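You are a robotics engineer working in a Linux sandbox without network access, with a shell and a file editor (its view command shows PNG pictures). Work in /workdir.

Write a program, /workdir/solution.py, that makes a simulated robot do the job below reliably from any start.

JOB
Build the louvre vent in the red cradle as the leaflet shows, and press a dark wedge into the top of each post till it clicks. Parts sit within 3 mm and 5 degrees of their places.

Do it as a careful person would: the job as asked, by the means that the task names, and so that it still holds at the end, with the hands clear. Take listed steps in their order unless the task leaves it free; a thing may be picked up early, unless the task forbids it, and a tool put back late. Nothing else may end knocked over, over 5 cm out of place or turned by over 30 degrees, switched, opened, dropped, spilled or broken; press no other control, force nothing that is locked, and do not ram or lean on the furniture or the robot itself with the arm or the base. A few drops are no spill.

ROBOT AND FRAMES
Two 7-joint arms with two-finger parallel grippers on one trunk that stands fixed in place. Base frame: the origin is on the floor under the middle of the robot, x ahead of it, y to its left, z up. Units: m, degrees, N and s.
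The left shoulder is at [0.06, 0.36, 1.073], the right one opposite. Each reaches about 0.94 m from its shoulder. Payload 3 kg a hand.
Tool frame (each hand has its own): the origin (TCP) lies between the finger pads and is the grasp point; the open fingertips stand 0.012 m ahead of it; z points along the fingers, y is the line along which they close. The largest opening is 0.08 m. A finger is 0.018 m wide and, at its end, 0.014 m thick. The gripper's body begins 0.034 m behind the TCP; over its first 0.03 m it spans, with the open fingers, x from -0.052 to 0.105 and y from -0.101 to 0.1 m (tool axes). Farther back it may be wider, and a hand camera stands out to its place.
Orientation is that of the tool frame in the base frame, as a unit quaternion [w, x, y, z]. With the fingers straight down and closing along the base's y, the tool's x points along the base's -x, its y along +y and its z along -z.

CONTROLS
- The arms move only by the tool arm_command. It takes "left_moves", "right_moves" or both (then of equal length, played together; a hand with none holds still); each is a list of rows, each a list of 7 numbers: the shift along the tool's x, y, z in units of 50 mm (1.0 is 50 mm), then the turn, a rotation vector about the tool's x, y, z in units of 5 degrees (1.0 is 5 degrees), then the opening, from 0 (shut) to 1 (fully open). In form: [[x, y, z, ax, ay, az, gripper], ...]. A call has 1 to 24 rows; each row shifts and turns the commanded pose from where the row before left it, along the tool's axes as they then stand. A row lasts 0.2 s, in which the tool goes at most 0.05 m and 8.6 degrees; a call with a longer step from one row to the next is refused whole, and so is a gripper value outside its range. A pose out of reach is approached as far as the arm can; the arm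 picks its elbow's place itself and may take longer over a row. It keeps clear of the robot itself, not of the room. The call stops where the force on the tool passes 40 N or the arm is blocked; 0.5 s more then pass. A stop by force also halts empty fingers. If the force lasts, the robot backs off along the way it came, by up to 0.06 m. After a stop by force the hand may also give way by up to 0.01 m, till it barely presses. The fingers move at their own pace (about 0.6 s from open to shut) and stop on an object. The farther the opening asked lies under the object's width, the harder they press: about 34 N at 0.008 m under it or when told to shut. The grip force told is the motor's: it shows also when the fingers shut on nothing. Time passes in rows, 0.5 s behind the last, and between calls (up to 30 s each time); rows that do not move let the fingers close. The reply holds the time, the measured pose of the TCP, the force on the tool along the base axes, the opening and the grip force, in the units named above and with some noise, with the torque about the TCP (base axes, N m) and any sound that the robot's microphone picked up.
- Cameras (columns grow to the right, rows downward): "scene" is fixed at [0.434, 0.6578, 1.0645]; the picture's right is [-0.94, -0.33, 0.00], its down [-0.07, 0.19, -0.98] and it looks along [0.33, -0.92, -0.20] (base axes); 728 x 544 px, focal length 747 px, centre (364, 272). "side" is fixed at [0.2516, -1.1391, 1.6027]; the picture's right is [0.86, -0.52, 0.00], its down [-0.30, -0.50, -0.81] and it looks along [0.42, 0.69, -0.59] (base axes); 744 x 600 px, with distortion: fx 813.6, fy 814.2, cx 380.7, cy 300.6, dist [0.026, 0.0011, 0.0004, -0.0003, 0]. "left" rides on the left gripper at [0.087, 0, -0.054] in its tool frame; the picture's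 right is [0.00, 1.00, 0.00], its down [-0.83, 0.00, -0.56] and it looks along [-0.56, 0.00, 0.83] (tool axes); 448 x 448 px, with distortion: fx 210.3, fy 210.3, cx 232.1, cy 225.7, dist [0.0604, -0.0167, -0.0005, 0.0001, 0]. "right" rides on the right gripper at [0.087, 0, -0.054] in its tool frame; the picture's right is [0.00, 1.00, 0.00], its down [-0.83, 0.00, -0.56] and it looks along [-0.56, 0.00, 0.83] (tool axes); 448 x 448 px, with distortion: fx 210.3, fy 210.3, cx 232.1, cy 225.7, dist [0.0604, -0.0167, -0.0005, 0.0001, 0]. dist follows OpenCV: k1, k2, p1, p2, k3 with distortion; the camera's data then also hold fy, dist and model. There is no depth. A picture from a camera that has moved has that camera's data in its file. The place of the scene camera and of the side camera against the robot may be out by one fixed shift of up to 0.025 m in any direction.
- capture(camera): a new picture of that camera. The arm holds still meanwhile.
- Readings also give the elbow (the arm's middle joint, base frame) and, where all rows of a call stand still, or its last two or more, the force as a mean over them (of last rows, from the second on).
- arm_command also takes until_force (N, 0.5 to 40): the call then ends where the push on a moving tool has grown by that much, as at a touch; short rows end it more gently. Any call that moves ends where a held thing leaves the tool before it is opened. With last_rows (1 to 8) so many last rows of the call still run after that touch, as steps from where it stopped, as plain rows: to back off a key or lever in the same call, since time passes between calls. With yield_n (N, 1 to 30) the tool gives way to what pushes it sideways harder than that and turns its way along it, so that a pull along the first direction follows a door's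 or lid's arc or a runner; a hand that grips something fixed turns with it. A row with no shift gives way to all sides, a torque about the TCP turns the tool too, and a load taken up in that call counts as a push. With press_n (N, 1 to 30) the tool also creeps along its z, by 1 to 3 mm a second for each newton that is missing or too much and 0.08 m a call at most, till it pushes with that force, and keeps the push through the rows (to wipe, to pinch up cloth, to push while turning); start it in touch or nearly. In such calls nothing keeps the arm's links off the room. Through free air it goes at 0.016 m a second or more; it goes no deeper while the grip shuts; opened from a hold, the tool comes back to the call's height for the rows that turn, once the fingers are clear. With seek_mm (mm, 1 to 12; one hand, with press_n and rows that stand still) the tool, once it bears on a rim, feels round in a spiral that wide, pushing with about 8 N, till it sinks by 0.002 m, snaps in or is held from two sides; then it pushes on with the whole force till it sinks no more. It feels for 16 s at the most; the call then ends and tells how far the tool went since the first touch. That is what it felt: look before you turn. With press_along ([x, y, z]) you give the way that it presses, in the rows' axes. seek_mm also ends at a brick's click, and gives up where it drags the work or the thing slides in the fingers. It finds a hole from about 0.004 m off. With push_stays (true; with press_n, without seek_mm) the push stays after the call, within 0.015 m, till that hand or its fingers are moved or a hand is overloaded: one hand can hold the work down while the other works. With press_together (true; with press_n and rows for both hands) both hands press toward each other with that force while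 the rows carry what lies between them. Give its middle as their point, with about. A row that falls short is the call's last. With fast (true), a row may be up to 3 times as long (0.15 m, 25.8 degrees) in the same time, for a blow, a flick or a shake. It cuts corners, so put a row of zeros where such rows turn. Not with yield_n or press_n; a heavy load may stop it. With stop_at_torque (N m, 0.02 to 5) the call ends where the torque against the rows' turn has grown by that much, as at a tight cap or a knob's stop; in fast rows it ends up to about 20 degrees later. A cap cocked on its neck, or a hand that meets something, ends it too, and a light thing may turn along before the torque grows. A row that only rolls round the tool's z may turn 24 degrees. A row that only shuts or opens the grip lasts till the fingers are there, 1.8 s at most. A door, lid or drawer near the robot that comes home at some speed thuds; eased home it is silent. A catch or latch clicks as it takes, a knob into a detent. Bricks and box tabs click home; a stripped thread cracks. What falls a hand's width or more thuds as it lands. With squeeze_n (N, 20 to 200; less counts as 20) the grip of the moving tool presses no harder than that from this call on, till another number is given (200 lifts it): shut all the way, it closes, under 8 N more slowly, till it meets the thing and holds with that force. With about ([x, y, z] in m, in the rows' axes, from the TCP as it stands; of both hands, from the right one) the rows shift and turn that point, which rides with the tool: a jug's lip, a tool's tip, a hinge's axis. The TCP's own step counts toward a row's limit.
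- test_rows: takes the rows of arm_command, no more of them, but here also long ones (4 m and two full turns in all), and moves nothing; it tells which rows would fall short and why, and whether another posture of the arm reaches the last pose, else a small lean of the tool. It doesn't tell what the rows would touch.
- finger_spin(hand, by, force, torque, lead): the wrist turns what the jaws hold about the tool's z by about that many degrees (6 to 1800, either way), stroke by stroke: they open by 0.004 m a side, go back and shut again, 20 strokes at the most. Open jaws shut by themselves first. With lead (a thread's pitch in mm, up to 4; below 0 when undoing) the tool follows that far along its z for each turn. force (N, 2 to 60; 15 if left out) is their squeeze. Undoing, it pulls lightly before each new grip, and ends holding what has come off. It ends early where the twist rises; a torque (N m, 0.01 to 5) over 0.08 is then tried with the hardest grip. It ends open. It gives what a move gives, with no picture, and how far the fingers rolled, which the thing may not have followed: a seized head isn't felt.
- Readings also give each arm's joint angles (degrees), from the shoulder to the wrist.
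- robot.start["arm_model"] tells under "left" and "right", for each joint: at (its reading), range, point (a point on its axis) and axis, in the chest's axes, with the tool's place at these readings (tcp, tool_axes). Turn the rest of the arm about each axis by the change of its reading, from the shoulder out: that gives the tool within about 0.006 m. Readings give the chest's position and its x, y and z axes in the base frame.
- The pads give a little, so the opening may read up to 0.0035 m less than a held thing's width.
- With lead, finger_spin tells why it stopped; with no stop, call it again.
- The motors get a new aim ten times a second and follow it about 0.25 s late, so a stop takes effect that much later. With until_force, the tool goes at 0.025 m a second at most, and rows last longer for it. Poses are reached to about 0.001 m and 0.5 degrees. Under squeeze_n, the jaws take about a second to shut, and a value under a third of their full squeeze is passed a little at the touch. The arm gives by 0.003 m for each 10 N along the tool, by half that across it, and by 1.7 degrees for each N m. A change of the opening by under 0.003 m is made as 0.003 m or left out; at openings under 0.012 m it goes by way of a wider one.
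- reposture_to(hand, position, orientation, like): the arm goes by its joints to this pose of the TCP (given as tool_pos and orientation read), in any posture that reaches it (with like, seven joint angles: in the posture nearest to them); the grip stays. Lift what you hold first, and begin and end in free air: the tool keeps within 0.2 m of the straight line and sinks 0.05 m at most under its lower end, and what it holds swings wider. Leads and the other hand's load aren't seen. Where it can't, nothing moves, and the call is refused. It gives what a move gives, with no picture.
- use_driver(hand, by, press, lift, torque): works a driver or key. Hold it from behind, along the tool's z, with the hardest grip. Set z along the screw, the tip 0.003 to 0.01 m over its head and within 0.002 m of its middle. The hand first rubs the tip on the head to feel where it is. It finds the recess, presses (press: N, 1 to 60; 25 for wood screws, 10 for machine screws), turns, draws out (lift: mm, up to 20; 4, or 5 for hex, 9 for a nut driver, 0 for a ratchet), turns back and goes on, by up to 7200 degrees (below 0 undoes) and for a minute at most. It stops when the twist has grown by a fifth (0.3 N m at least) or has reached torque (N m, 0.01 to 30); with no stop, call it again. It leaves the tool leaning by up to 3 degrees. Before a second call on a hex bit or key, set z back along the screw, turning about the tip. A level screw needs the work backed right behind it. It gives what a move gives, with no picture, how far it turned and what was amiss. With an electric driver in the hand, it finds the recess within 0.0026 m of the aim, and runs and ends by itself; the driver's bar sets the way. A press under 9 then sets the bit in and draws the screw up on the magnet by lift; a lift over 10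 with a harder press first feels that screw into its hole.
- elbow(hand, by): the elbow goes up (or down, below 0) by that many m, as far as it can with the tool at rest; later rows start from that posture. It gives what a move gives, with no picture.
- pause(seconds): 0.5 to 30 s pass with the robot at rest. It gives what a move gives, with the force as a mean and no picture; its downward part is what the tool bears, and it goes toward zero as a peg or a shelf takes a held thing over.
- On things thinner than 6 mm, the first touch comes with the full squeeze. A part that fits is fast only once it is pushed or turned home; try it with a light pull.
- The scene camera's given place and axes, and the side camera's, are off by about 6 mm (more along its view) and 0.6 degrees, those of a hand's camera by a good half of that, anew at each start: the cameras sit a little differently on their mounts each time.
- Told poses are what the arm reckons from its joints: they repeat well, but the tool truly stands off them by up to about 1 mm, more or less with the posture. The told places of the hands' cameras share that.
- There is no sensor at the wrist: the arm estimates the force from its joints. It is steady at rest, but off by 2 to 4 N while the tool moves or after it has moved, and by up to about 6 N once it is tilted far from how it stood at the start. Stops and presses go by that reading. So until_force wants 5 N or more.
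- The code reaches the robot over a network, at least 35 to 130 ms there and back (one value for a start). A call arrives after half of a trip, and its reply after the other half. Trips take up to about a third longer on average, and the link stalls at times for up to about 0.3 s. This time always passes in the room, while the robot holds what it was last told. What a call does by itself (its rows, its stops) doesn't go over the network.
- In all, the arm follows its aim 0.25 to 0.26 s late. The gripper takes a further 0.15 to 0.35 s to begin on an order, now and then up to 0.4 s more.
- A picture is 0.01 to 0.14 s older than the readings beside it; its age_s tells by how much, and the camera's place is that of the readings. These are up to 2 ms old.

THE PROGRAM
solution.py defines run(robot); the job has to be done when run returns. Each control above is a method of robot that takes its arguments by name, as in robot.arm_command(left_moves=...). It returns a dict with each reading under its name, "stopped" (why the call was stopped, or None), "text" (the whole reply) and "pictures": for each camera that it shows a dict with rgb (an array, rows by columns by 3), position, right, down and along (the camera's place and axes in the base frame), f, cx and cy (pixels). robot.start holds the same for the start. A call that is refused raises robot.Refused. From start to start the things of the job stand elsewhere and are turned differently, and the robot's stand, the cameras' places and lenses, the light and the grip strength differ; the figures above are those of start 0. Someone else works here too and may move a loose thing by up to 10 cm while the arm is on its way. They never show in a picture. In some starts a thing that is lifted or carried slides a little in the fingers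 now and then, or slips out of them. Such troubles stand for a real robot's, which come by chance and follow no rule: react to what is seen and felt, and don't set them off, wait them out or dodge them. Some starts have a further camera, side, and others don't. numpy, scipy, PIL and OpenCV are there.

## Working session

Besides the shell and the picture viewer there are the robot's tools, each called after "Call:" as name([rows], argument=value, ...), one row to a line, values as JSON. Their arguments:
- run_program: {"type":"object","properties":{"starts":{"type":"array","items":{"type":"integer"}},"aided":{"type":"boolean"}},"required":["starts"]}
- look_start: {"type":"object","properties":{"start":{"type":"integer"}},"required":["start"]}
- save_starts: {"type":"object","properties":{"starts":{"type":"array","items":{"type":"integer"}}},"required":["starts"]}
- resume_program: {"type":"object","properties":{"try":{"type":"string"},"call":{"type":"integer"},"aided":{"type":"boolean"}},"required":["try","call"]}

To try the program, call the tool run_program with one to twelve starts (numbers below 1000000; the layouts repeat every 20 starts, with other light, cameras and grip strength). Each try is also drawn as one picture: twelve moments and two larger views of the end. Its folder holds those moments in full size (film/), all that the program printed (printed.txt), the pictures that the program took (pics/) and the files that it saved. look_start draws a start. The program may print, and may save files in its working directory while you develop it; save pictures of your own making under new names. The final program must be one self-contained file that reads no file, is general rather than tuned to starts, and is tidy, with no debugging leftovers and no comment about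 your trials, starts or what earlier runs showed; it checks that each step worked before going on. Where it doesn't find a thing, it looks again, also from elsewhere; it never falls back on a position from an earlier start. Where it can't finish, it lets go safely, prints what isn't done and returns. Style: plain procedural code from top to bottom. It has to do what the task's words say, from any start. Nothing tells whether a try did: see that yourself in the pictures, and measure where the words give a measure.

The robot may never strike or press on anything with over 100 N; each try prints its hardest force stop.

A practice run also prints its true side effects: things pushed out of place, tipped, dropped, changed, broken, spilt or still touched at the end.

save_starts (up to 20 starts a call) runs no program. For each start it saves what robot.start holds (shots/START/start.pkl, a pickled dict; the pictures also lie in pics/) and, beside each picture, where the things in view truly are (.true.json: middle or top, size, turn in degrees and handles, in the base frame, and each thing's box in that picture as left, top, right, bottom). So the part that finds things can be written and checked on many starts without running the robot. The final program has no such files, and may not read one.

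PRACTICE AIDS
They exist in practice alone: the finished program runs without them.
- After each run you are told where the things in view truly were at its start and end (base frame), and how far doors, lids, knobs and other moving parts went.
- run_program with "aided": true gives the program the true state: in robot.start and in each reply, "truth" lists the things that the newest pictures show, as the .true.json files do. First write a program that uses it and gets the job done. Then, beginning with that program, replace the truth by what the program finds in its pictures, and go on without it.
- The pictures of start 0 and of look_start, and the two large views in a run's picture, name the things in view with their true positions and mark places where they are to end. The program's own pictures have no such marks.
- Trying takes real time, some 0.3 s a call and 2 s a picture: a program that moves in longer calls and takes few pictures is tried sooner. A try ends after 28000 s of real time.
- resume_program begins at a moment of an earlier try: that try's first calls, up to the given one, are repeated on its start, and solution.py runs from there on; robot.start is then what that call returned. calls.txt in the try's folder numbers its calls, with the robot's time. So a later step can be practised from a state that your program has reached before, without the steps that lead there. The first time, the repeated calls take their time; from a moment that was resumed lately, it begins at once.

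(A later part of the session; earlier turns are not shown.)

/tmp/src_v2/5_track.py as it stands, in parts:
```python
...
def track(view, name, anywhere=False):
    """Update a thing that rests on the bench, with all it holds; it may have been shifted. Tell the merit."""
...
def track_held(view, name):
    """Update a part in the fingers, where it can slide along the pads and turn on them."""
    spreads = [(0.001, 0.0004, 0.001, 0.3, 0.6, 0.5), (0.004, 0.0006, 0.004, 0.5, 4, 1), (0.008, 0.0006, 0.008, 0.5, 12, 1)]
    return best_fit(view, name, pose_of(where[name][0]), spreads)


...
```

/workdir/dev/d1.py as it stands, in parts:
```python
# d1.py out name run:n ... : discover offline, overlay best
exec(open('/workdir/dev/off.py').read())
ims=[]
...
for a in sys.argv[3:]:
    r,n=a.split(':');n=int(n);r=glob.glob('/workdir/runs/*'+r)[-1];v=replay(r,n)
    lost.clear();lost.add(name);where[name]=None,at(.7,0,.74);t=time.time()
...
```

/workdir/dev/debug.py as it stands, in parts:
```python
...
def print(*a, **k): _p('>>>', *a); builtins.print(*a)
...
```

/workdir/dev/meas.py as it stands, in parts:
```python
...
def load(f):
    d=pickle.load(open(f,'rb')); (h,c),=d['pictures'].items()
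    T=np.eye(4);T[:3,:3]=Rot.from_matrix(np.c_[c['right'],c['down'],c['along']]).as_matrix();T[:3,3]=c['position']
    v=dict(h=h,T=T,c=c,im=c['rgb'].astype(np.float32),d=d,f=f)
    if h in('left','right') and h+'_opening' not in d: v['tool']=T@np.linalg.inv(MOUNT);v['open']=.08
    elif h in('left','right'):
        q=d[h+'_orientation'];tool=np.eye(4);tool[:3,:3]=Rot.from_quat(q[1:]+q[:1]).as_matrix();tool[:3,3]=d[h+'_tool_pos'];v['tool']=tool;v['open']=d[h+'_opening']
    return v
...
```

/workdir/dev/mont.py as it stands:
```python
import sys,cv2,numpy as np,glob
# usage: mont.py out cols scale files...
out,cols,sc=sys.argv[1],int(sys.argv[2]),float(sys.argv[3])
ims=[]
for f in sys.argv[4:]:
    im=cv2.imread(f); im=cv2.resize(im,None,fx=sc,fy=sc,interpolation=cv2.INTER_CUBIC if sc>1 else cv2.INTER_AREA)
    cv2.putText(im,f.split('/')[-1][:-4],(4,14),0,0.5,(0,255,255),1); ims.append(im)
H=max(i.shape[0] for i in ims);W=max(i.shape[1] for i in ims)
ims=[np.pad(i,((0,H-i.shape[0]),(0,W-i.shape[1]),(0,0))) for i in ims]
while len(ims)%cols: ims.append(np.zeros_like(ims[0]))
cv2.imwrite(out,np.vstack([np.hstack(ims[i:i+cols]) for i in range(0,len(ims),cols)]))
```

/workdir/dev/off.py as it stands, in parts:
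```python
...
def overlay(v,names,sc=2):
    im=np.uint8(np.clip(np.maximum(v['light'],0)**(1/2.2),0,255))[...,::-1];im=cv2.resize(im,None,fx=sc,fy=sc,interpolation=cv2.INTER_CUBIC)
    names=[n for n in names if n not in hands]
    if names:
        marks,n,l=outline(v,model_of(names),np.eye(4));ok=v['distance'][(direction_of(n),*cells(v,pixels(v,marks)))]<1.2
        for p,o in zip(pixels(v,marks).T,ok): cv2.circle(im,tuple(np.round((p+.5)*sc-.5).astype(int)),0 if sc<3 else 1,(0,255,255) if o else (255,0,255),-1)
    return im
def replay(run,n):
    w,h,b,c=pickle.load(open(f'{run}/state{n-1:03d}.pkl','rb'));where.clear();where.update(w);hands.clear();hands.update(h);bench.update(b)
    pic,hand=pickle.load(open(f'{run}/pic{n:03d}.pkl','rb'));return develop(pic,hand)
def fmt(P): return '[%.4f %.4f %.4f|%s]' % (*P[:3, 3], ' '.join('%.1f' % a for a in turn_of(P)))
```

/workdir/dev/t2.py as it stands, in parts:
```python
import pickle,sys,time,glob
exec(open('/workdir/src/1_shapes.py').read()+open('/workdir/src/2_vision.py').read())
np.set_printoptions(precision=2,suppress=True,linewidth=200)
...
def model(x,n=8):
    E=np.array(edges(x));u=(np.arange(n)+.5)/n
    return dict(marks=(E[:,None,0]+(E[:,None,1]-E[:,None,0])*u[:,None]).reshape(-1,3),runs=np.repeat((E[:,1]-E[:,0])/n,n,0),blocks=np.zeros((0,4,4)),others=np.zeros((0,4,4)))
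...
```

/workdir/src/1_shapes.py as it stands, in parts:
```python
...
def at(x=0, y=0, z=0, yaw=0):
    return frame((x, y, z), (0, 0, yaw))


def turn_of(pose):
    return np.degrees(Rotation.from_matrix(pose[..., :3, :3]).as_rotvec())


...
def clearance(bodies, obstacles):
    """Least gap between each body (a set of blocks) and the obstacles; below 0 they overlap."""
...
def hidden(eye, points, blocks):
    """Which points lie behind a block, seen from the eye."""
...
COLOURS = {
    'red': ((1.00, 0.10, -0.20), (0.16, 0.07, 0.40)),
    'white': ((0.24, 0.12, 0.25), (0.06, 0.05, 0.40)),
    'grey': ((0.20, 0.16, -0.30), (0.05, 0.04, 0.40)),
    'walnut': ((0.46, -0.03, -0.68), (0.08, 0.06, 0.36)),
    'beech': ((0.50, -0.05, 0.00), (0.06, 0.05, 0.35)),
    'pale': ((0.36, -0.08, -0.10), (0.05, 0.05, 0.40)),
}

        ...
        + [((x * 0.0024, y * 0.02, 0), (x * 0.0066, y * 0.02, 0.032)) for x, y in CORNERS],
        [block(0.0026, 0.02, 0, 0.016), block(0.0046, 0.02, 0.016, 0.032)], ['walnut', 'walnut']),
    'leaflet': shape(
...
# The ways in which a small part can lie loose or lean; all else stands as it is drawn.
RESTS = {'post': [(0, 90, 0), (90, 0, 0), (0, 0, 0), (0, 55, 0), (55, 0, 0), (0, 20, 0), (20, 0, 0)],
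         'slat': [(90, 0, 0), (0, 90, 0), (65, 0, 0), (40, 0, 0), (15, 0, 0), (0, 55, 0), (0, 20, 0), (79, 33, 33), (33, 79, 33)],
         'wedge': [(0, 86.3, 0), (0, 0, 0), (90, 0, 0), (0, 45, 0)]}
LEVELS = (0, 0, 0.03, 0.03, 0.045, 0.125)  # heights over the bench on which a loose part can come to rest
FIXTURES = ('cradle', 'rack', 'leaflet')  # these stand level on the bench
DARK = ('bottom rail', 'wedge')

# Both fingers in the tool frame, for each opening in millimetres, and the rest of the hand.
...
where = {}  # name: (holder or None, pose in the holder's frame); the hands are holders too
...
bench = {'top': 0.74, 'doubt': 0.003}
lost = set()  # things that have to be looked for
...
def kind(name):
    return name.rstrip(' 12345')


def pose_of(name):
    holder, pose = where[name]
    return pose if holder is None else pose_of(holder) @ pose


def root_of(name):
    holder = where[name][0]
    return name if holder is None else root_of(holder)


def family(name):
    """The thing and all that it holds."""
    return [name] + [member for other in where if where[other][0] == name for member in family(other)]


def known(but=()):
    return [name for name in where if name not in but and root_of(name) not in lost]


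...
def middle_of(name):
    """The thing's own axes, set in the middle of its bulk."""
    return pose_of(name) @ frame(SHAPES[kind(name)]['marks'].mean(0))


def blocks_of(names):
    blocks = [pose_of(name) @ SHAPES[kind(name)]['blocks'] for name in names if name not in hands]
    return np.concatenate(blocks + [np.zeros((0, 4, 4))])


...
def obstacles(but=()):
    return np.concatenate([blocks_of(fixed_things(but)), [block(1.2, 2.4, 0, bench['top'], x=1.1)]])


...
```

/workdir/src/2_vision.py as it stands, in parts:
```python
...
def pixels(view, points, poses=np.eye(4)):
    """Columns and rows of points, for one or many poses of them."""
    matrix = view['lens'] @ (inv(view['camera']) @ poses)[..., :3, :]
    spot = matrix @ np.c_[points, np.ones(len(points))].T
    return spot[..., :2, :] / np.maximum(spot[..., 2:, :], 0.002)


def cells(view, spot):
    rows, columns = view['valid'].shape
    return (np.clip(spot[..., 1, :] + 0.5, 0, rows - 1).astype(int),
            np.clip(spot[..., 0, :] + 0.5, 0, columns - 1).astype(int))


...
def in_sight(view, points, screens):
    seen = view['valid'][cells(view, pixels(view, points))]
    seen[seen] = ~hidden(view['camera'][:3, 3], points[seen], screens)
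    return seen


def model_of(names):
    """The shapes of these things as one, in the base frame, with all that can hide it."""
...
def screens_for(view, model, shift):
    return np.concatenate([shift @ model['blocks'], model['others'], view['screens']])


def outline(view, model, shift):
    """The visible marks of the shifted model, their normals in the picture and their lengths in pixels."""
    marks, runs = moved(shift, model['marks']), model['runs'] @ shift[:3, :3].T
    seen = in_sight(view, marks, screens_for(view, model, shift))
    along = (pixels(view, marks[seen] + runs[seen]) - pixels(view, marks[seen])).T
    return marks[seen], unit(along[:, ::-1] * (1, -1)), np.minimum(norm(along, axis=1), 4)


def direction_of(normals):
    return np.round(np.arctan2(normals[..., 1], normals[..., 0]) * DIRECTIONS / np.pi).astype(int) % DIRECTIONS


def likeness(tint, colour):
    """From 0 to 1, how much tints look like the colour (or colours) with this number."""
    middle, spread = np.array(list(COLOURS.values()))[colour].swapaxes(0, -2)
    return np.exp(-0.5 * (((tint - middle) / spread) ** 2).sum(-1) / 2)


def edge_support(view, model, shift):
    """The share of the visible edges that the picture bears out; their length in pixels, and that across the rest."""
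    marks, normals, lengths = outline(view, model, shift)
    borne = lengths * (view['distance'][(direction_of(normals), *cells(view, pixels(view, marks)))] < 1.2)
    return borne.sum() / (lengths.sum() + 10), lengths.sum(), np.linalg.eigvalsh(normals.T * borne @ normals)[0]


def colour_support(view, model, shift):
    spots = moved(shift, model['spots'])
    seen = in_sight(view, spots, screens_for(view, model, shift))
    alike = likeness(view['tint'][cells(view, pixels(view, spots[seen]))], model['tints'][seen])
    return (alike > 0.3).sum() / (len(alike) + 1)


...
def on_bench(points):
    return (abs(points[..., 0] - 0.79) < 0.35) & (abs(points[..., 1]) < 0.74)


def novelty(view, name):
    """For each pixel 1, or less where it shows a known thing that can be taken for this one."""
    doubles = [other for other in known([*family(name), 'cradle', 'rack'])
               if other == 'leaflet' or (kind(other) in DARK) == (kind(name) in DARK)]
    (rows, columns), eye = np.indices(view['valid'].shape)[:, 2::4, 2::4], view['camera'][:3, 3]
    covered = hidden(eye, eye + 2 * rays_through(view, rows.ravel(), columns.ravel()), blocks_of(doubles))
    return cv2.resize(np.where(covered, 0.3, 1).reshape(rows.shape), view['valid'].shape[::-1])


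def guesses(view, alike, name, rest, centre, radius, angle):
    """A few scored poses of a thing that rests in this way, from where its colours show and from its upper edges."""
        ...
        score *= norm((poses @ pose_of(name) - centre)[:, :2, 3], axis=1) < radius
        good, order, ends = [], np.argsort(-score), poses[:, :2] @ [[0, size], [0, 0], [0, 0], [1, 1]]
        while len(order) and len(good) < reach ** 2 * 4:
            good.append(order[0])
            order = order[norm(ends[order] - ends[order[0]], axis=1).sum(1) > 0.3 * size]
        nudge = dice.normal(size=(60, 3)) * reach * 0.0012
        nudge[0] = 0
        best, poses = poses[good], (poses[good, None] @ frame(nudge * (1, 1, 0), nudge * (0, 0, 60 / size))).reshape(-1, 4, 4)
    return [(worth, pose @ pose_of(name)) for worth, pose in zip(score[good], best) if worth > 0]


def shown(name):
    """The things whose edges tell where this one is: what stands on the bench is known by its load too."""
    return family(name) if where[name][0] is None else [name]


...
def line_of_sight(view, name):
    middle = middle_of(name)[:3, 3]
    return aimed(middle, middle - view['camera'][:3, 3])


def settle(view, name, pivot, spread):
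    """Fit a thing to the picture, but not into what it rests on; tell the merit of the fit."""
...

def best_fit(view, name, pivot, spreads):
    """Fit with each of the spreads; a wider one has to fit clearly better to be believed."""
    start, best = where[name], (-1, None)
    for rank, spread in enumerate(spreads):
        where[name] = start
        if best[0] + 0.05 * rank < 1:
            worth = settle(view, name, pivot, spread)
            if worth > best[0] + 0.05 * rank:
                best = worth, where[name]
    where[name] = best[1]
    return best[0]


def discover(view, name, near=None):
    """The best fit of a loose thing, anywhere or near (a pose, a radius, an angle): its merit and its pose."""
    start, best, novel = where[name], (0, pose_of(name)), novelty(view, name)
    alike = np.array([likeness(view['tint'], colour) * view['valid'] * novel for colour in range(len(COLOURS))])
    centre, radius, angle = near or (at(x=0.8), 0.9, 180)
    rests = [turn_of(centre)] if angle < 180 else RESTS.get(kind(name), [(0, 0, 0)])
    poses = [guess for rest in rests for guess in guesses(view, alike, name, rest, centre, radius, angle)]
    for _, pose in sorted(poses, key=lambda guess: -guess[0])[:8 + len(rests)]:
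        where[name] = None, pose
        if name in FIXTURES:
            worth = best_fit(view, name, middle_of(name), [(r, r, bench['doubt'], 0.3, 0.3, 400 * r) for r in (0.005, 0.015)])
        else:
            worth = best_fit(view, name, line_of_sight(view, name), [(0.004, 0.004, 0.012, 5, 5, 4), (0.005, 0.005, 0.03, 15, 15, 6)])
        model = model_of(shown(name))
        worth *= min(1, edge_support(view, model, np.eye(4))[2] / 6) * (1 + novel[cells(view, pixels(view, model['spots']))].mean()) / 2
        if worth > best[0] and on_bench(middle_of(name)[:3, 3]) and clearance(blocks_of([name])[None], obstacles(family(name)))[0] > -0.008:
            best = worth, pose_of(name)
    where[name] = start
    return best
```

View /tmp/a.png

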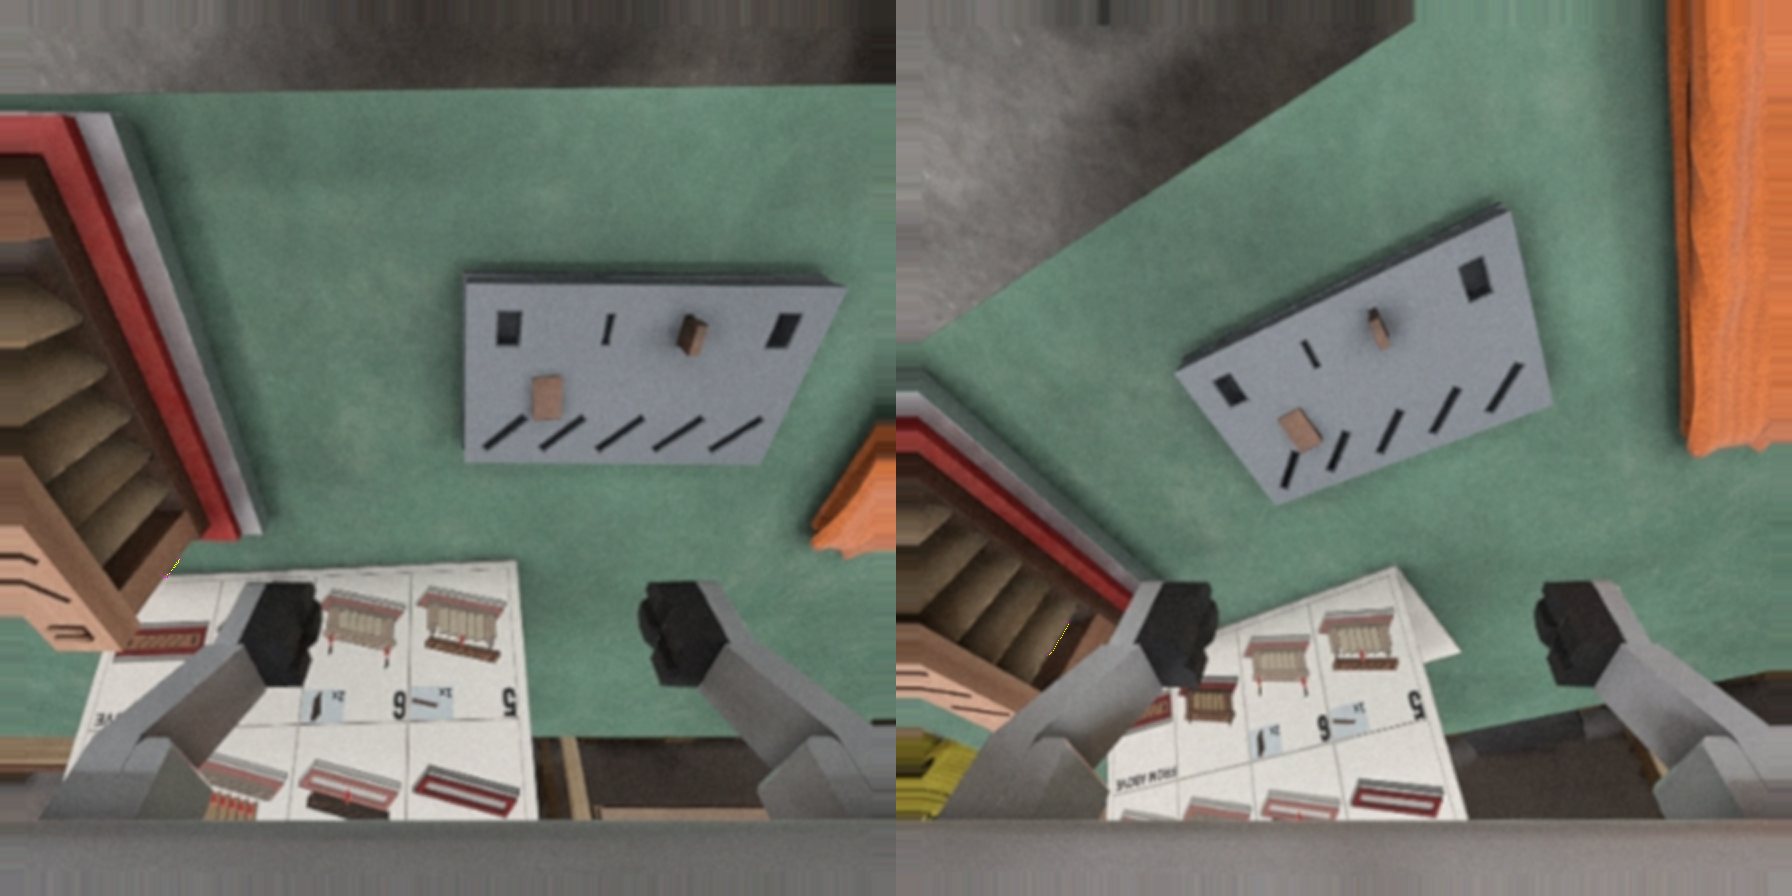

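```bash
cd /workdir && cat > /tmp/q.py <<'E'
exec(open('/workdir/dev/off.py').read())
name='wedge 2'
for n,(c,r) in ((172,(273,198)),(174,(202,214))):
    v=replay('runs/011_start24',n);lost.clear();lost.add(name);where[name]=None,at(.7,0,.74)
    print('tint',v['tint'][r-3:r+4,c-3:c+4].reshape(-1,3).mean(0))
    novel=novelty(v,name)
    alike=np.array([likeness(v['tint'],colour)*v['valid']*novel for colour in range(len(COLOURS))])
    print('alike',alike[:,r,c], 'sum walnut^2',(alike[3]**2).sum(), 'local',(alike[3][r-12:r+12,c-12:c+12]**2).sum())
    cv2.imwrite('/tmp/al%d.png'%n,np.uint8(alike[3]*255))
    for rest in RESTS['wedge']:
        G=guesses(v,alike,name,rest,at(.8),.9,180)
        print(rest,[('%.2f'%w,np.round(P[:3,3],3).tolist()) for w,P in G[:4]])
E
python3 /tmp/q.py; python3 dev/mont.py /tmp/a.png 2 1 /tmp/al172.png /tmp/al174.png
```

```text
tint [0.47 0.01 0.02]
alike [0.04 0.01 0.   0.35 0.69 0.13] sum walnut^2 2602.278970445176 local 30.75147917453905
(0, 86.3, 0) [('0.39', [0.883, -0.22, 0.77]), ('0.34', [0.879, -0.216, 0.77]), ('0.33', [0.89, -0.226, 0.77]), ('0.33', [0.897, -0.234, 0.74])]
(0, 0, 0) [('0.47', [0.895, -0.232, 0.739]), ('0.47', [0.866, -0.204, 0.769]), ('0.46', [0.894, -0.231, 0.739]), ('0.46', [0.859, -0.197, 0.769])]
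(90, 0, 0) [('0.38', [0.914, -0.266, 0.749]), ('0.37', [0.905, -0.257, 0.749]), ('0.37', [0.908, -0.261, 0.749]), ('0.37', [0.917, -0.269, 0.749])]
(0, 45, 0) [('0.34', [0.898, -0.232, 0.74]), ('0.32', [0.863, -0.201, 0.77]), ('0.32', [0.918, -0.251, 0.74]), ('0.32', [0.853, -0.191, 0.77])]
tint [ 0.46 -0.    0.06]
alike [0.03 0.01 0.   0.32 0.71 0.16] sum walnut^2 2060.6841563870303 local 20.09869349401223
(0, 86.3, 0) [('0.26', [0.812, -0.221, 0.785]), ('0.24', [0.717, -0.199, 0.785]), ('0.24', [0.809, -0.217, 0.785]), ('0.23', [0.815, -0.225, 0.785])]
(0, 0, 0) [('0.50', [0.81, -0.213, 0.784]), ('0.50', [0.827, -0.204, 0.784]), ('0.50', [0.811, -0.216, 0.784]), ('0.50', [0.768, -0.205, 0.784])]
(90, 0, 0) [('0.44', [0.818, -0.209, 0.794]), ('0.44', [0.794, -0.214, 0.794]), ('0.44', [0.791, -0.209, 0.794]), ('0.43', [0.783, -0.214, 0.794])]
(0, 45, 0) [('0.33', [0.807, -0.208, 0.785]), ('0.33', [0.811, -0.213, 0.785]), ('0.32', [0.697, -0.206, 0.785]), ('0.31', [0.807, -0.203, 0.785])]
```

View /tmp/a.png

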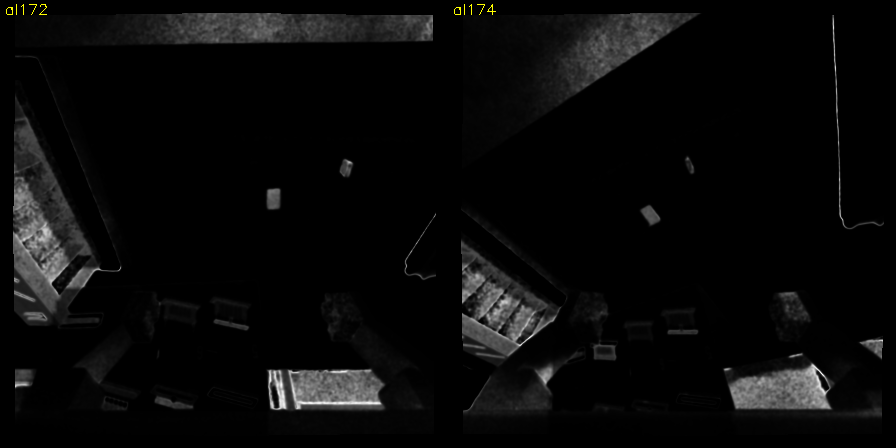

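```bash
cd /workdir && cat > /tmp/q.py <<'E'
exec(open('/workdir/dev/off.py').read())
import os,collections
for run in sorted(glob.glob('runs/011_*')):
    ns=sorted(int(f[-7:-4]) for f in glob.glob(run+'/pic[0-9]*.pkl'))
    acc=collections.defaultdict(list)
    for n in ns[3:40:2]:
        v=replay(run,n)
        for name in known():
            if name in hands or kind(name) in('leaflet','cradle'): continue
            m=model_of([name]);sp=m['spots'];zen=np.array([.8,0,50.])
            allb=np.concatenate([m['blocks'],m['others']])
            top=hidden(zen,sp-(0,0,.002),m['blocks']@np.diag([1.05,1.05,1.05,1]))&~hidden(zen,sp,allb)
            seen=in_sight(v,sp,screens_for(v,m,np.eye(4)))
            for t,msk in(('T',top&seen),('S',~top&seen)):
                if msk.sum()>1: acc[kind(name)[:3]+t].append(np.median(v['tint'][cells(v,pixels(v,sp[msk]))],0))
    print(run[-2:],' '.join('%s(%.2f %.2f %.1f)'%(k,*np.median(acc[k],0)) for k in('botT','botS','wedT','wedS','topT','posT','posS','slaT','slaS','racT') if acc[k]))
E
python3 /tmp/q.py
```

```text
20 botT(0.50 -0.00 -0.8) botS(0.52 -0.08 -0.8) wedT(0.42 0.04 -0.3) wedS(0.42 0.04 -0.6) topT(0.49 -0.04 -0.2) posT(0.53 -0.07 -0.4) slaT(0.40 -0.08 -0.1) slaS(0.41 -0.10 -0.3) racT(0.19 0.16 -0.5)
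24 botT(0.51 -0.02 -0.7) botS(0.48 -0.07 -1.0) wedT(0.42 0.02 -0.4) wedS(0.43 0.04 -0.4) topT(0.48 -0.03 -0.1) posT(0.54 -0.08 -0.3) posS(0.50 -0.06 -0.3) slaT(0.38 -0.06 0.1) slaS(0.43 -0.11 -0.2) racT(0.20 0.16 -0.4)
26 botT(0.54 -0.02 -0.8) botS(0.54 -0.13 -1.1) wedT(0.41 0.04 -0.3) wedS(0.42 0.03 -0.5) topT(0.48 -0.02 -0.0) posT(0.53 -0.08 -0.3) posS(0.49 -0.04 -0.5) slaT(0.38 -0.07 0.0) slaS(0.42 -0.11 -0.3) racT(0.20 0.17 -0.5)
27 botT(0.58 -0.03 -0.8) botS(0.50 -0.04 -1.1) wedT(0.41 0.04 -0.4) wedS(0.43 0.03 -0.3) topT(0.48 -0.03 0.0) posT(0.53 -0.09 -0.3) posS(0.50 -0.05 -0.2) slaT(0.38 -0.08 0.1) slaS(0.42 -0.11 -0.3) racT(0.19 0.16 -0.5)
29 botT(0.53 -0.01 -0.9) botS(0.49 -0.07 -1.0) wedT(0.43 0.03 -0.5) wedS(0.44 0.04 -0.7) topT(0.48 -0.02 0.1) posT(0.54 -0.06 -0.3) slaT(0.39 -0.07 -0.1) slaS(0.41 -0.09 -0.3) racT(0.24 0.15 -0.4)
30 botT(0.54 -0.01 -0.8) wedT(0.36 0.08 -0.2) wedS(0.48 -0.01 -1.0) topT(0.52 -0.06 -0.5) posT(0.51 -0.07 -0.1) posS(0.50 -0.10 -0.8) slaT(0.38 -0.06 -0.0) slaS(0.40 -0.10 -0.3) racT(0.20 0.16 -0.4)
31 botT(0.52 -0.04 -0.8) botS(0.69 -0.12 -1.2) wedT(0.42 0.01 -0.4) wedS(0.48 -0.01 -1.0) topT(0.48 -0.03 -0.2) posT(0.54 -0.08 -0.4) posS(0.50 -0.06 -0.4) slaT(0.38 -0.06 0.0) slaS(0.43 -0.12 -0.3) racT(0.20 0.16 -0.5)
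33 botT(0.53 -0.03 -0.8) wedT(0.43 0.03 -0.4) wedS(0.41 0.05 -0.6) topT(0.49 -0.04 -0.1) posT(0.53 -0.08 -0.3) slaT(0.39 -0.09 -0.0) slaS(0.42 -0.11 -0.3) racT(0.19 0.15 -0.5)
34 botT(0.55 -0.02 -0.7) botS(0.50 -0.02 -1.1) wedT(0.42 0.02 -0.4) wedS(0.43 0.04 -0.5) topT(0.50 -0.04 -0.2) posT(0.53 -0.08 -0.2) posS(0.54 -0.07 -0.3) slaT(0.37 -0.07 0.1) slaS(0.42 -0.11 -0.1) racT(0.20 0.15 -0.4)
35 botT(0.53 0.01 -0.6) botS(0.53 -0.06 -0.9) wedT(0.37 0.07 -0.3) wedS(0.46 -0.01 -1.0) topT(0.48 -0.04 -0.0) posT(0.51 -0.06 -0.2) posS(0.54 -0.11 -0.5) slaT(0.37 -0.06 -0.1) slaS(0.39 -0.10 -0.1) racT(0.20 0.15 -0.5)
38 botT(0.53 -0.02 -0.9) wedT(0.30 0.11 -0.3) wedS(0.41 0.04 -0.5) topT(0.47 -0.03 -0.3) posT(0.54 -0.06 -0.4) posS(0.53 -0.07 -0.6) slaT(0.37 -0.06 0.0) slaS(0.40 -0.10 -0.2) racT(0.21 0.16 -0.6)
68 botT(0.54 -0.02 -0.9) wedT(0.41 0.03 -0.3) wedS(0.41 0.04 -0.2) topT(0.43 -0.03 -0.1) posT(0.54 -0.08 -0.4) slaT(0.40 -0.08 -0.1) slaS(0.41 -0.11 -0.3) racT(0.21 0.16 -0.4)
```

```bash
cd /workdir && python3 - <<'E'
import re
p='src/1_shapes.py';s=open(p).read()
s=s.replace("""    'walnut': ((0.46, -0.03, -0.68), (0.08, 0.06, 0.36)),
    'beech': ((0.50, -0.05, 0.00), (0.06, 0.05, 0.35)),
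    'pale': ((0.36, -0.08, -0.10), (0.05, 0.05, 0.40)),
""","""    'walnut': ((0.51, -0.03, -0.80), (0.08, 0.06, 0.33)),
    'brown': ((0.45, 0.01, -0.35), (0.07, 0.05, 0.42)),
    'beech': ((0.50, -0.05, -0.10), (0.06, 0.05, 0.38)),
    'pale': ((0.38, -0.08, -0.10), (0.05, 0.05, 0.40)),
""")
s=s.replace("['walnut', 'walnut']","['brown', 'brown']")
s=s.replace("""(0, 20, 0), (79, 33, 33), (33, 79, 33)],""","""(0, 20, 0),
                  (87.75, -23.5, 23.5), (80.9, -46.7, 46.7)],""")
s=s.replace("DARK = ('bottom rail', 'wedge')\n","")
open(p,'w').write(s)
p='src/2_vision.py';s=open(p).read()
s=s.replace("""    \"\"\"For each pixel 1, or less where it shows a known thing that can be taken for this one.\"\"\"
    doubles = [other for other in known([*family(name), 'cradle', 'rack'])
               if other == 'leaflet' or (kind(other) in DARK) == (kind(name) in DARK)]
""","""    \"\"\"For each pixel 1, or less where it shows a known thing that can be taken for this one.\"\"\"
    doubles = known([*family(name), 'cradle', 'rack'])
""")
s=s.replace("""    poses = [guess for rest in rests for guess in guesses(view, alike, name, rest, centre, radius, angle)]
    for _, pose in sorted(poses, key=lambda guess: -guess[0])[:8 + len(rests)]:
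""","""    poses = [guess for rest in rests for guess in guesses(view, alike, name, rest, centre, radius, angle)]
    for _, pose in sorted(poses, key=lambda guess: -guess[0])[:8 + len(rests)]:
""")
s=s.replace("""    return [(worth, pose @ pose_of(name)) for worth, pose in zip(score[good], best) if worth > 0]""",
"""    return [(worth * 0.9 ** i, pose @ pose_of(name)) for i, (worth, pose) in enumerate(zip(score[good], best)) if worth > 0]""")
s=s.replace("(1 + novel[cells(view, pixels(view, model['spots']))].mean()) / 2","(3 + novel[cells(view, pixels(view, model['spots']))].mean()) / 4")
open(p,'w').write(s)
E
cat > dev/d2.py <<'E'
# d2.py name run:n,n,n ... : discover offline, text only
exec(open('/workdir/dev/off.py').read())
name=sys.argv[1]
for a in sys.argv[2:]:
    r,ns=a.split(':');r=glob.glob('/workdir/runs/*'+r)[-1]
    for n in map(int,ns.split(',')):
        v=replay(r,n);lost.clear();lost.add(name);where[name]=None,at(.7,0,.74);t=time.time()
        w,P=discover(v,name);print(r[-2:],n,'%.2f'%w,fmt(P),'%.1fs'%(time.time()-t))
E
ls runs/011_start24/pic1[6-9]* runs/011_start24/pic20* | tr '\n' ' ' | sed 's/runs.011_start24.pic//g'; echo; grep -n -E "FIND|>>>" runs/011_start{20,38,35}/log.txt | head -30; python3 dev/d2.py "wedge 2" 011_start24:172,174,177
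```

```text
160.pkl 162.pkl 172.pkl 174.pkl 177.pkl 180.pkl 183.pkl 186.pkl 188.pkl 191.pkl 194.pkl 196.pkl 199.pkl 202.pkl 205.pkl 208.pkl 
runs/011_start20/log.txt:9:FIND 4 cradle
runs/011_start20/log.txt:14:FIND 4 rack
runs/011_start20/log.txt:25:FIND 7 top rail
runs/011_start20/log.txt:30:FIND 7 bottom rail
runs/011_start20/log.txt:141:>>> the slat has slipped out of the fingers
runs/011_start20/log.txt:142:FIND 72 slat 4
runs/011_start20/log.txt:268:>>> the slat has slipped out of the fingers
runs/011_start20/log.txt:269:FIND 149 slat 2
runs/011_start20/log.txt:332:>>> no arm can bring the slat to its seat
runs/011_start20/log.txt:333:FIND 174 slat 2
runs/011_start20/log.txt:377:>>> no arm can bring the slat to its seat
runs/011_start20/log.txt:378:FIND 194 slat 2
runs/011_start20/log.txt:403:>>> no arm can bring the slat to its seat
runs/011_start20/log.txt:404:FIND 208 slat 2
runs/011_start20/log.txt:525:>>> no arm can bring the slat to its seat
runs/011_start20/log.txt:526:FIND 258 slat 2
runs/011_start20/log.txt:573:>>> no arm can bring the slat to its seat
runs/011_start20/log.txt:574:FIND 278 slat 2
runs/011_start20/log.txt:699:>>> the slat is not to be found
runs/011_start20/log.txt:700:>>> Not done, because the slat does not come to sit: slat on bottom rail, post on bottom rail, top rail on bottom rail, wedge on top rail
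runs/011_start38/log.txt:9:FIND 4 cradle
runs/011_start38/log.txt:14:FIND 4 rack
runs/011_start38/log.txt:25:FIND 7 top rail
runs/011_start38/log.txt:30:FIND 7 bottom rail
runs/011_start38/log.txt:48:FIND 9 post 1
runs/011_start38/log.txt:295:>>> the slat is not where it was
runs/011_start38/log.txt:296:FIND 159 slat 3
runs/011_start38/log.txt:305:>>> no arm can bring the slat to its seat
runs/011_start38/log.txt:306:FIND 164 slat 3
runs/011_start38/log.txt:314:>>> no arm can bring the slat to its seat
24 172 0.65 [0.7024 0.1145 0.7746|-5.6 84.5 6.2] 1.9s
24 174 0.68 [0.7046 0.1195 0.7744|-5.6 84.9 4.3] 1.9s
24 177 0.75 [0.7057 0.1118 0.7721|-7.5 86.1 8.5] 1.8s
```

```bash
cd /workdir && cat > dev/d1.py <<'E'
# d1.py out name half scale run:n ... : discover offline, zoomed overlay
exec(open('/workdir/dev/off.py').read())
ims=[]
name=sys.argv[2];h=int(sys.argv[3]);sc=int(sys.argv[4])
def crop(v,nm,h,sc,label=''):
    c=np.clip(pixels(v,middle_of(nm)[None,:3,3])[:,0].round().astype(int),h,447-h)
    raw=np.uint8(np.clip(np.maximum(v['light'],0)**(1/2.2)/255,0,1)**.7*255)[...,::-1][c[1]-h:c[1]+h,c[0]-h:c[0]+h]
    raw=cv2.resize(raw,None,fx=sc,fy=sc,interpolation=cv2.INTER_CUBIC);o=raw.copy()
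    marks,nn,l=outline(v,model_of([nm]),np.eye(4));ok=v['distance'][(direction_of(nn),*cells(v,pixels(v,marks)))]<1.2
    for p,k in zip(pixels(v,marks).T,ok): cv2.circle(o,tuple(np.round((p-c+h+.5)*sc-.5).astype(int)),1,(0,255,255) if k else (255,0,255),-1)
    cv2.putText(raw,label,(4,14),0,.5,(255,255,255),1);return np.vstack([raw,o])
for a in sys.argv[5:]:
    r,n=a.split(':');n=int(n);r=glob.glob('/workdir/runs/*'+r)[-1];v=replay(r,n)
    lost.clear();lost.add(name);where[name]=None,at(.7,0,.74);t=time.time()
    w,P=discover(v,name);print(a,'%.2f'%w,fmt(P),'%.1fs'%(time.time()-t));where[name]=None,P
    ims.append(crop(v,name,h,sc,a))
cv2.imwrite(sys.argv[1],np.hstack(ims))
E
python3 dev/d1.py /tmp/a.png "wedge 2" 22 7 011_start24:172 011_start24:174 011_start24:177
```

```text
011_start24:172 0.65 [0.7024 0.1145 0.7746|-5.6 84.5 6.2] 1.8s
011_start24:174 0.68 [0.7046 0.1195 0.7744|-5.6 84.9 4.3] 1.7s
011_start24:177 0.75 [0.7057 0.1118 0.7721|-7.5 86.1 8.5] 1.7s
```

View /tmp/a.png

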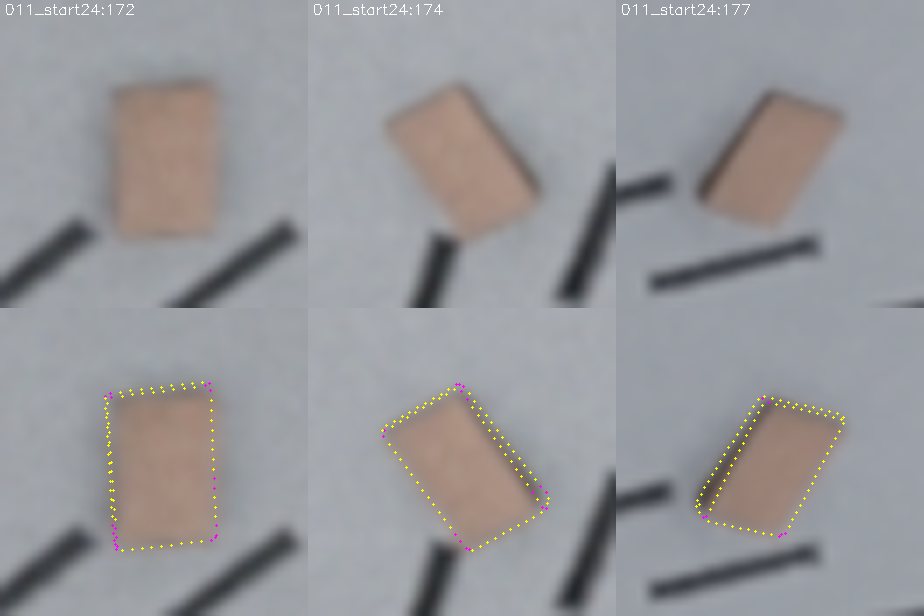

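```bash
cd /workdir && grep -n -m3 capture runs/011_start24/calls.txt; python3 - <<'E'
import pickle
s=pickle.load(open('/workdir/shots/0/start.pkl','rb'));print(list(s))
E
grep -n -A14 "PICK.*wedge" runs/011_start27/log.txt | cut -c1-150 | head -60
```

```text
2:2 2.5 s capture
4:4 4.2 s capture
7:7 17.0 s capture
['stopped', 'text', 't', 'left_tool_pos', 'left_orientation', 'left_wrist_force', 'left_wrist_torque', 'left_opening', 'left_gripper_force', 'left_joint angles', 'left_elbow', 'right_tool_pos', 'right_orientation', 'right_wrist_force', 'right_wrist_torque', 'right_opening', 'right_gripper_force', 'right_joint angles', 'right_elbow', 'chest position', 'chest axes', 'pictures', 'arm_model']
285:PICK 161 t=341 wedge 2 right w20 lean -12 x0 open 0.042 [0.6737 0.1297 0.7557|-0.0 0.2 -88.2]
286-    travel 162 right [0.674 0.13  0.922] q [10.3, 58.2, 43.3, 66.6, -29.7, 59.9, -43.3] est [  0.675  56.924 -61.414]
287-   look 163 right t=345 faint 17
288-     fit rack        0.95 (e0.95 c0.93 L1541) d [-1.2 -0.5  1.1] mm [ 0.  0. -0.] deg
289-     discover rack right 0.95 [0.7123 0.1572 0.7403|-0.0 0.1 -88.2]
290-     fit wedge 2     0.67 (e0.77 c0.57 L87) d [-0.  -0.   0.1] mm [ 0.  -0.1  0. ] deg
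291-   look 165 right t=348 faint 12
292-     fit rack        0.94 (e0.94 c0.81 L1623) d [ 0.5 -0.1  0.9] mm [0.  0.1 0.1] deg
293-     fit wedge 2     0.30 (e0.80 c0.00 L157) d [-0.  -0.   0.2] mm [ 0.1 -0.1 -0. ] deg
294-    follow 167 right err [-0.   0.2 -0.1] [0.3 0.2 0.1] F [-2.6 -0.5  0.1] o 0.0416 
295-    fingers right 0 -> 0.0192 42.3 [-1.9 -0.7  0.3]
296-INSERT 169 t=355 wedge 2 ('top rail', 0)
297-    travel 170 right [ 0.854 -0.135  0.94 ] q [3.4, 58.6, 24.0, 53.6, -23.6, 59.5, 10.2] est [ 0.699 57.541  1.75 ]
298-   look 171 right t=358 faint 14
299-     fit wedge 2     0.56 (e0.82 c0.30 L252) d [-0.3  0.3 -0.6] mm [-0.1  0.1  0. ] deg
--
316:PICK 178 t=372 wedge 1 left w20 lean -12 x0 open 0.042 [0.6714 0.1804 0.7574|0.1 0.1 -88.2]
317-    travel 179 right [ 0.47 -0.45  1.08] q [-31.7, -24.1, 18.0, 141.0, 7.9, 62.0, -19.2] est [  0.394  61.454 -12.561]
318-    travel 180 left [0.671 0.18  0.94 ] q [46.8, 26.9, -36.1, 108.0, 35.1, 51.7, -96.6] est [  0.541  46.224 -84.446]
319-   look 181 left t=379 faint 17
320-     fit rack        0.95 (e0.95 c0.96 L1589) d [ 0.1  0.1 -0.7] mm [-0.  -0.  -0.2] deg
321-     discover rack left 0.95 [0.7122 0.1567 0.7394|-0.0 0.0 -88.4]
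322-     fit wedge 1     0.61 (e0.76 c0.50 L82) d [0.  0.  0.1] mm [-0.1  0.1  0. ] deg
323-   look 183 left t=382 faint 12
324-     fit rack        0.94 (e0.95 c0.89 L1741) d [ 0.1  0.5 -0.7] mm [-0.2  0.1  0. ] deg
325-     fit wedge 1     0.32 (e0.83 c0.00 L171) d [0.  0.1 0.4] mm [-0.3  0.1 -0. ] deg
326-    follow 185 left err [ 0.1  0.6 -0.6] [ 0.2  0.1 -0.3] F [-0.2 -0.3 -0.4] o 0.042 
327-    fingers left 0 -> 0.0192 41.9 [-0.5 -0.4 -0.2]
328-INSERT 187 t=389 wedge 1 ('top rail', 1)
329-    travel 188 left [ 0.634 -0.19   0.959] q [72.1, 61.4, -50.1, 58.2, 35.1, 68.5, 46.2] est [ 0.69  63.974 63.815]
330-   look 189 left t=394 faint 15
```

```bash
cd /workdir && cat > /tmp/q.py <<'E'
exec(open('/workdir/dev/off.py').read())
import re
for run in sorted(glob.glob('runs/011_*')):
    L=open(run+'/log.txt').read().split('\n');n=None;out=[]
    if run[-2:] in('20','35','38','24'): continue
    for l in L:
        m=re.match(r'\s+look (\d+)',l)
        if m: n=int(m[1])
        m=re.match(r'\s+fit (wedge \d)',l)
        if m and n>20 and len(out)<9:
            name=m[1];v=replay(run,n)
            if where[name][0] in hands: track_held(v,name)
            else:
                track(v,root_of(name))
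            mo=model_of([name]);sp=mo['spots'];seen=in_sight(v,sp,screens_for(v,mo,np.eye(4)))
            t=np.median(v['tint'][cells(v,pixels(v,sp[seen]))],0)
            out.append('%s%.1f(%.2f %.2f %.1f)'%(where[name][0][0:2],colour_support(v,mo,np.eye(4)),*t))
    print(run[-2:],*out)
E
python3 /tmp/q.py
```

```text
26 ra0.4(0.48 -0.02 -0.8) ra0.1(0.50 -0.06 -1.3) ri0.1(0.56 -0.11 -1.1) ri0.1(0.55 -0.11 -1.2) ri0.0(0.57 -0.10 -1.6) to0.3(0.57 -0.13 -1.0) ra0.7(0.43 0.03 -0.6) ra0.2(0.53 -0.07 -1.0) le0.2(0.53 -0.10 -1.1)
27 ra0.7(0.47 -0.00 -0.5) ra0.2(0.53 -0.08 -0.9) ri0.2(0.59 -0.16 -1.1) ri0.2(0.59 -0.15 -1.1) ri0.1(0.60 -0.15 -1.6) to0.2(0.63 -0.18 -1.2) ra0.6(0.45 0.03 -0.8) ra0.2(0.54 -0.05 -1.2) le0.2(0.53 -0.09 -1.2)
29 ra0.9(0.45 0.01 -0.1) ra0.5(0.44 0.00 -0.9) ri0.3(0.52 -0.08 -0.8) ri0.4(0.53 -0.07 -0.7) ri0.2(0.52 -0.06 -0.9) to0.5(0.51 -0.05 -0.7) ra0.7(0.42 0.06 -0.5) ra0.2(0.54 -0.06 -1.1) le0.2(0.57 -0.14 -0.9)
30 ra0.8(0.48 -0.02 -0.6) ra0.2(0.52 -0.07 -1.0) ri0.2(0.55 -0.13 -1.1) ri0.2(0.54 -0.12 -1.1) ri0.1(0.59 -0.14 -1.5) to0.3(0.59 -0.14 -1.1) ra0.9(0.41 0.05 -0.2) ra0.5(0.46 -0.01 -1.2) ri0.4(0.48 -0.05 -1.0)
31 ra0.7(0.41 0.05 -0.5) ra0.8(0.46 0.01 -0.6) le0.9(0.48 -0.04 -0.6) le1.0(0.48 -0.04 -0.5) le0.9(0.51 -0.03 -0.2) le0.8(0.52 -0.05 -0.2) le0.9(0.52 -0.05 -0.2) le0.9(0.51 -0.05 -0.2) le0.7(0.51 -0.05 -0.7)
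33 ra0.6(0.47 -0.03 -0.7) ra0.3(0.51 -0.07 -0.8) ri0.2(0.60 -0.16 -1.0) ri0.2(0.60 -0.17 -1.1) ri0.2(0.63 -0.19 -1.6) to0.2(0.62 -0.17 -1.1) ra0.7(0.45 0.01 -0.7) ra0.1(0.53 -0.08 -1.0) le0.3(0.54 -0.10 -1.1)
34 ra0.5(0.46 -0.01 -0.8) ra0.2(0.52 -0.07 -1.0) ri0.2(0.58 -0.13 -0.9) ri0.2(0.58 -0.13 -1.0) ri0.3(0.57 -0.10 -1.2) ri0.2(0.58 -0.13 -1.0) ri0.2(0.58 -0.11 -1.3) to0.2(0.60 -0.15 -1.1) ra0.7(0.44 0.03 -0.6)Traceback (most recent call last):
  File "/tmp/q.py", line 17, in <module>
    out.append('%s%.1f(%.2f %.2f %.1f)'%(where[name][0][0:2],colour_support(v,mo,np.eye(4)),*t))
                                         ~~~~~~~~~~~~~~^^^^^
TypeError: 'NoneType' object is not subscriptable
```

```bash
cd /workdir && python3 - <<'E'
p='src/1_shapes.py';s=open(p).read()
s=s.replace("'brown': ((0.45, 0.01, -0.35), (0.07, 0.05, 0.42)),","'brown': ((0.52, -0.05, -0.70), (0.08, 0.08, 0.62)),")
s=s.replace("LEVELS = (0, 0, 0.03, 0.03, 0.045, 0.125)","LEVELS = (0, 0, 0.02, 0.0295, 0.0295, 0.046, 0.146)")
open(p,'w').write(s)

p='src/2_vision.py';s=open(p).read()
old=s[s.index("def best_fit("):]
new='''def best_fit(view, name, pivots, spreads):
    """Fit with each of the spreads, about one pivot or one for each; a later one has to fit clearly better."""
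    start, best = where[name], (-1, None)
    for rank, (pivot, spread) in enumerate(zip(np.broadcast_to(pivots, (len(spreads), 4, 4)), spreads)):
        where[name] = start
        if best[0] + 0.05 * rank < 1:
            worth = settle(view, name, pivot, spread)
            if worth > best[0] + 0.05 * rank:
                best = worth, where[name]
    where[name] = best[1]
    return best[0]


def fit_loose(view, name):
    """Fit a small part that lies loose: first as level and as high as it is thought to lie, then freely."""
    pivots = [at(*middle_of(name)[:3, 3])] + [line_of_sight(view, name)] * 2
    return best_fit(view, name, pivots, [(0.004, 0.004, 0.0007, 0.7, 0.7, 4), (0.004, 0.004, 0.01, 5, 5, 4),
                                         (0.006, 0.006, 0.03, 15, 15, 6)])


def discover(view, name, near=None):
    """The best fit of a loose thing, anywhere or near (a pose, a radius, an angle): its merit and its pose."""
    start, best, novel = where[name], (0, pose_of(name)), novelty(view, name)
    alike = np.array([likeness(view['tint'], colour) * view['valid'] * novel for colour in range(len(COLOURS))])
    centre, radius, angle = near or (at(x=0.8), 0.9, 180)
    rests = [turn_of(centre)] if angle < 180 else RESTS.get(kind(name), [(0, 0, 0)])
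    poses = [guess for rest in rests for guess in guesses(view, alike, name, rest, centre, radius, angle)]
    for _, pose in sorted(poses, key=lambda guess: -guess[0])[:8 + len(rests)]:
        where[name] = None, pose
        if name in FIXTURES:
            worth = best_fit(view, name, middle_of(name), [(r, r, bench['doubt'], 0.3, 0.3, 400 * r) for r in (0.005, 0.015)])
        elif kind(name) in RESTS:
            worth = fit_loose(view, name)
        else:
            worth = best_fit(view, name, line_of_sight(view, name), [(0.004, 0.004, 0.012, 5, 5, 4), (0.005, 0.005, 0.03, 15, 15, 6)])
        model = model_of(shown(name))
        worth *= min(1, edge_support(view, model, np.eye(4))[2] / 6)
        worth *= 0.75 + 0.25 * novel[cells(view, pixels(view, model['spots']))].mean()
        if worth > best[0] and on_bench(middle_of(name)[:3, 3]) and clearance(blocks_of([name])[None], obstacles(family(name)))[0] > -0.008:
            best = worth, pose_of(name)
    where[name] = start
    return best
'''
s=s.replace(old,new)
open(p,'w').write(s)
E
python3 dev/d2.py "wedge 2" 011_start24:172,174,177,180,183,186,188,191,194,196,199,202,205,208; ls runs/011_start20/pic1[5-7]* | tr '\n' ' ' | sed 's/runs.011_start20.pic//g';  ls runs/011_start38/pic1[5-7]* | tr '\n' ' ' | sed 's/runs.011_start38.pic//g'
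```

```text
24 172 0.61 [0.7047 0.1158 0.7696|-8.3 86.0 8.9] 1.9s
24 174 0.66 [0.7067 0.1159 0.7697|-6.6 86.1 7.1] 1.8s
24 177 0.69 [0.7064 0.1153 0.7699|-3.8 86.2 4.1] 1.7s
24 180 0.41 [0.4994 0.3404 0.7389|-0.0 0.0 -111.0] 1.8s
24 183 0.49 [0.5767 -0.2098 0.7899|69.7 68.6 68.6] 1.7s
24 186 0.05 [0.5476 0.4727 0.7487|62.0 -79.6 -79.6] 1.8s
24 188 0.45 [1.1386 0.7310 0.7397|34.1 35.9 -82.2] 1.7s
24 191 0.72 [0.7068 0.1144 0.7697|-5.8 86.1 6.2] 1.7s
24 194 0.53 [0.6381 0.6865 0.7401|-66.5 66.5 71.0] 1.8s
24 196 0.40 [0.5347 0.7155 0.7493|85.5 -51.3 -81.9] 1.6s
24 199 0.19 [0.8213 -0.2047 0.7950|47.8 -95.3 -95.4] 1.5s
24 202 0.77 [0.7073 0.1179 0.7697|-3.5 86.2 3.8] 1.7s
24 205 0.39 [0.5321 0.6457 0.7403|-71.5 63.2 76.3] 1.7s
24 208 0.59 [0.4917 -0.1416 0.7397|-32.2 40.2 78.6] 1.7s
151.pkl 154.pkl 157.pkl 159.pkl 162.pkl 164.pkl 167.pkl 170.pkl 172.pkl 176.pkl 178.pkl 151.pkl 153.pkl 156.pkl 162.pkl 167.pkl 172.pkl 176.pkl 
```

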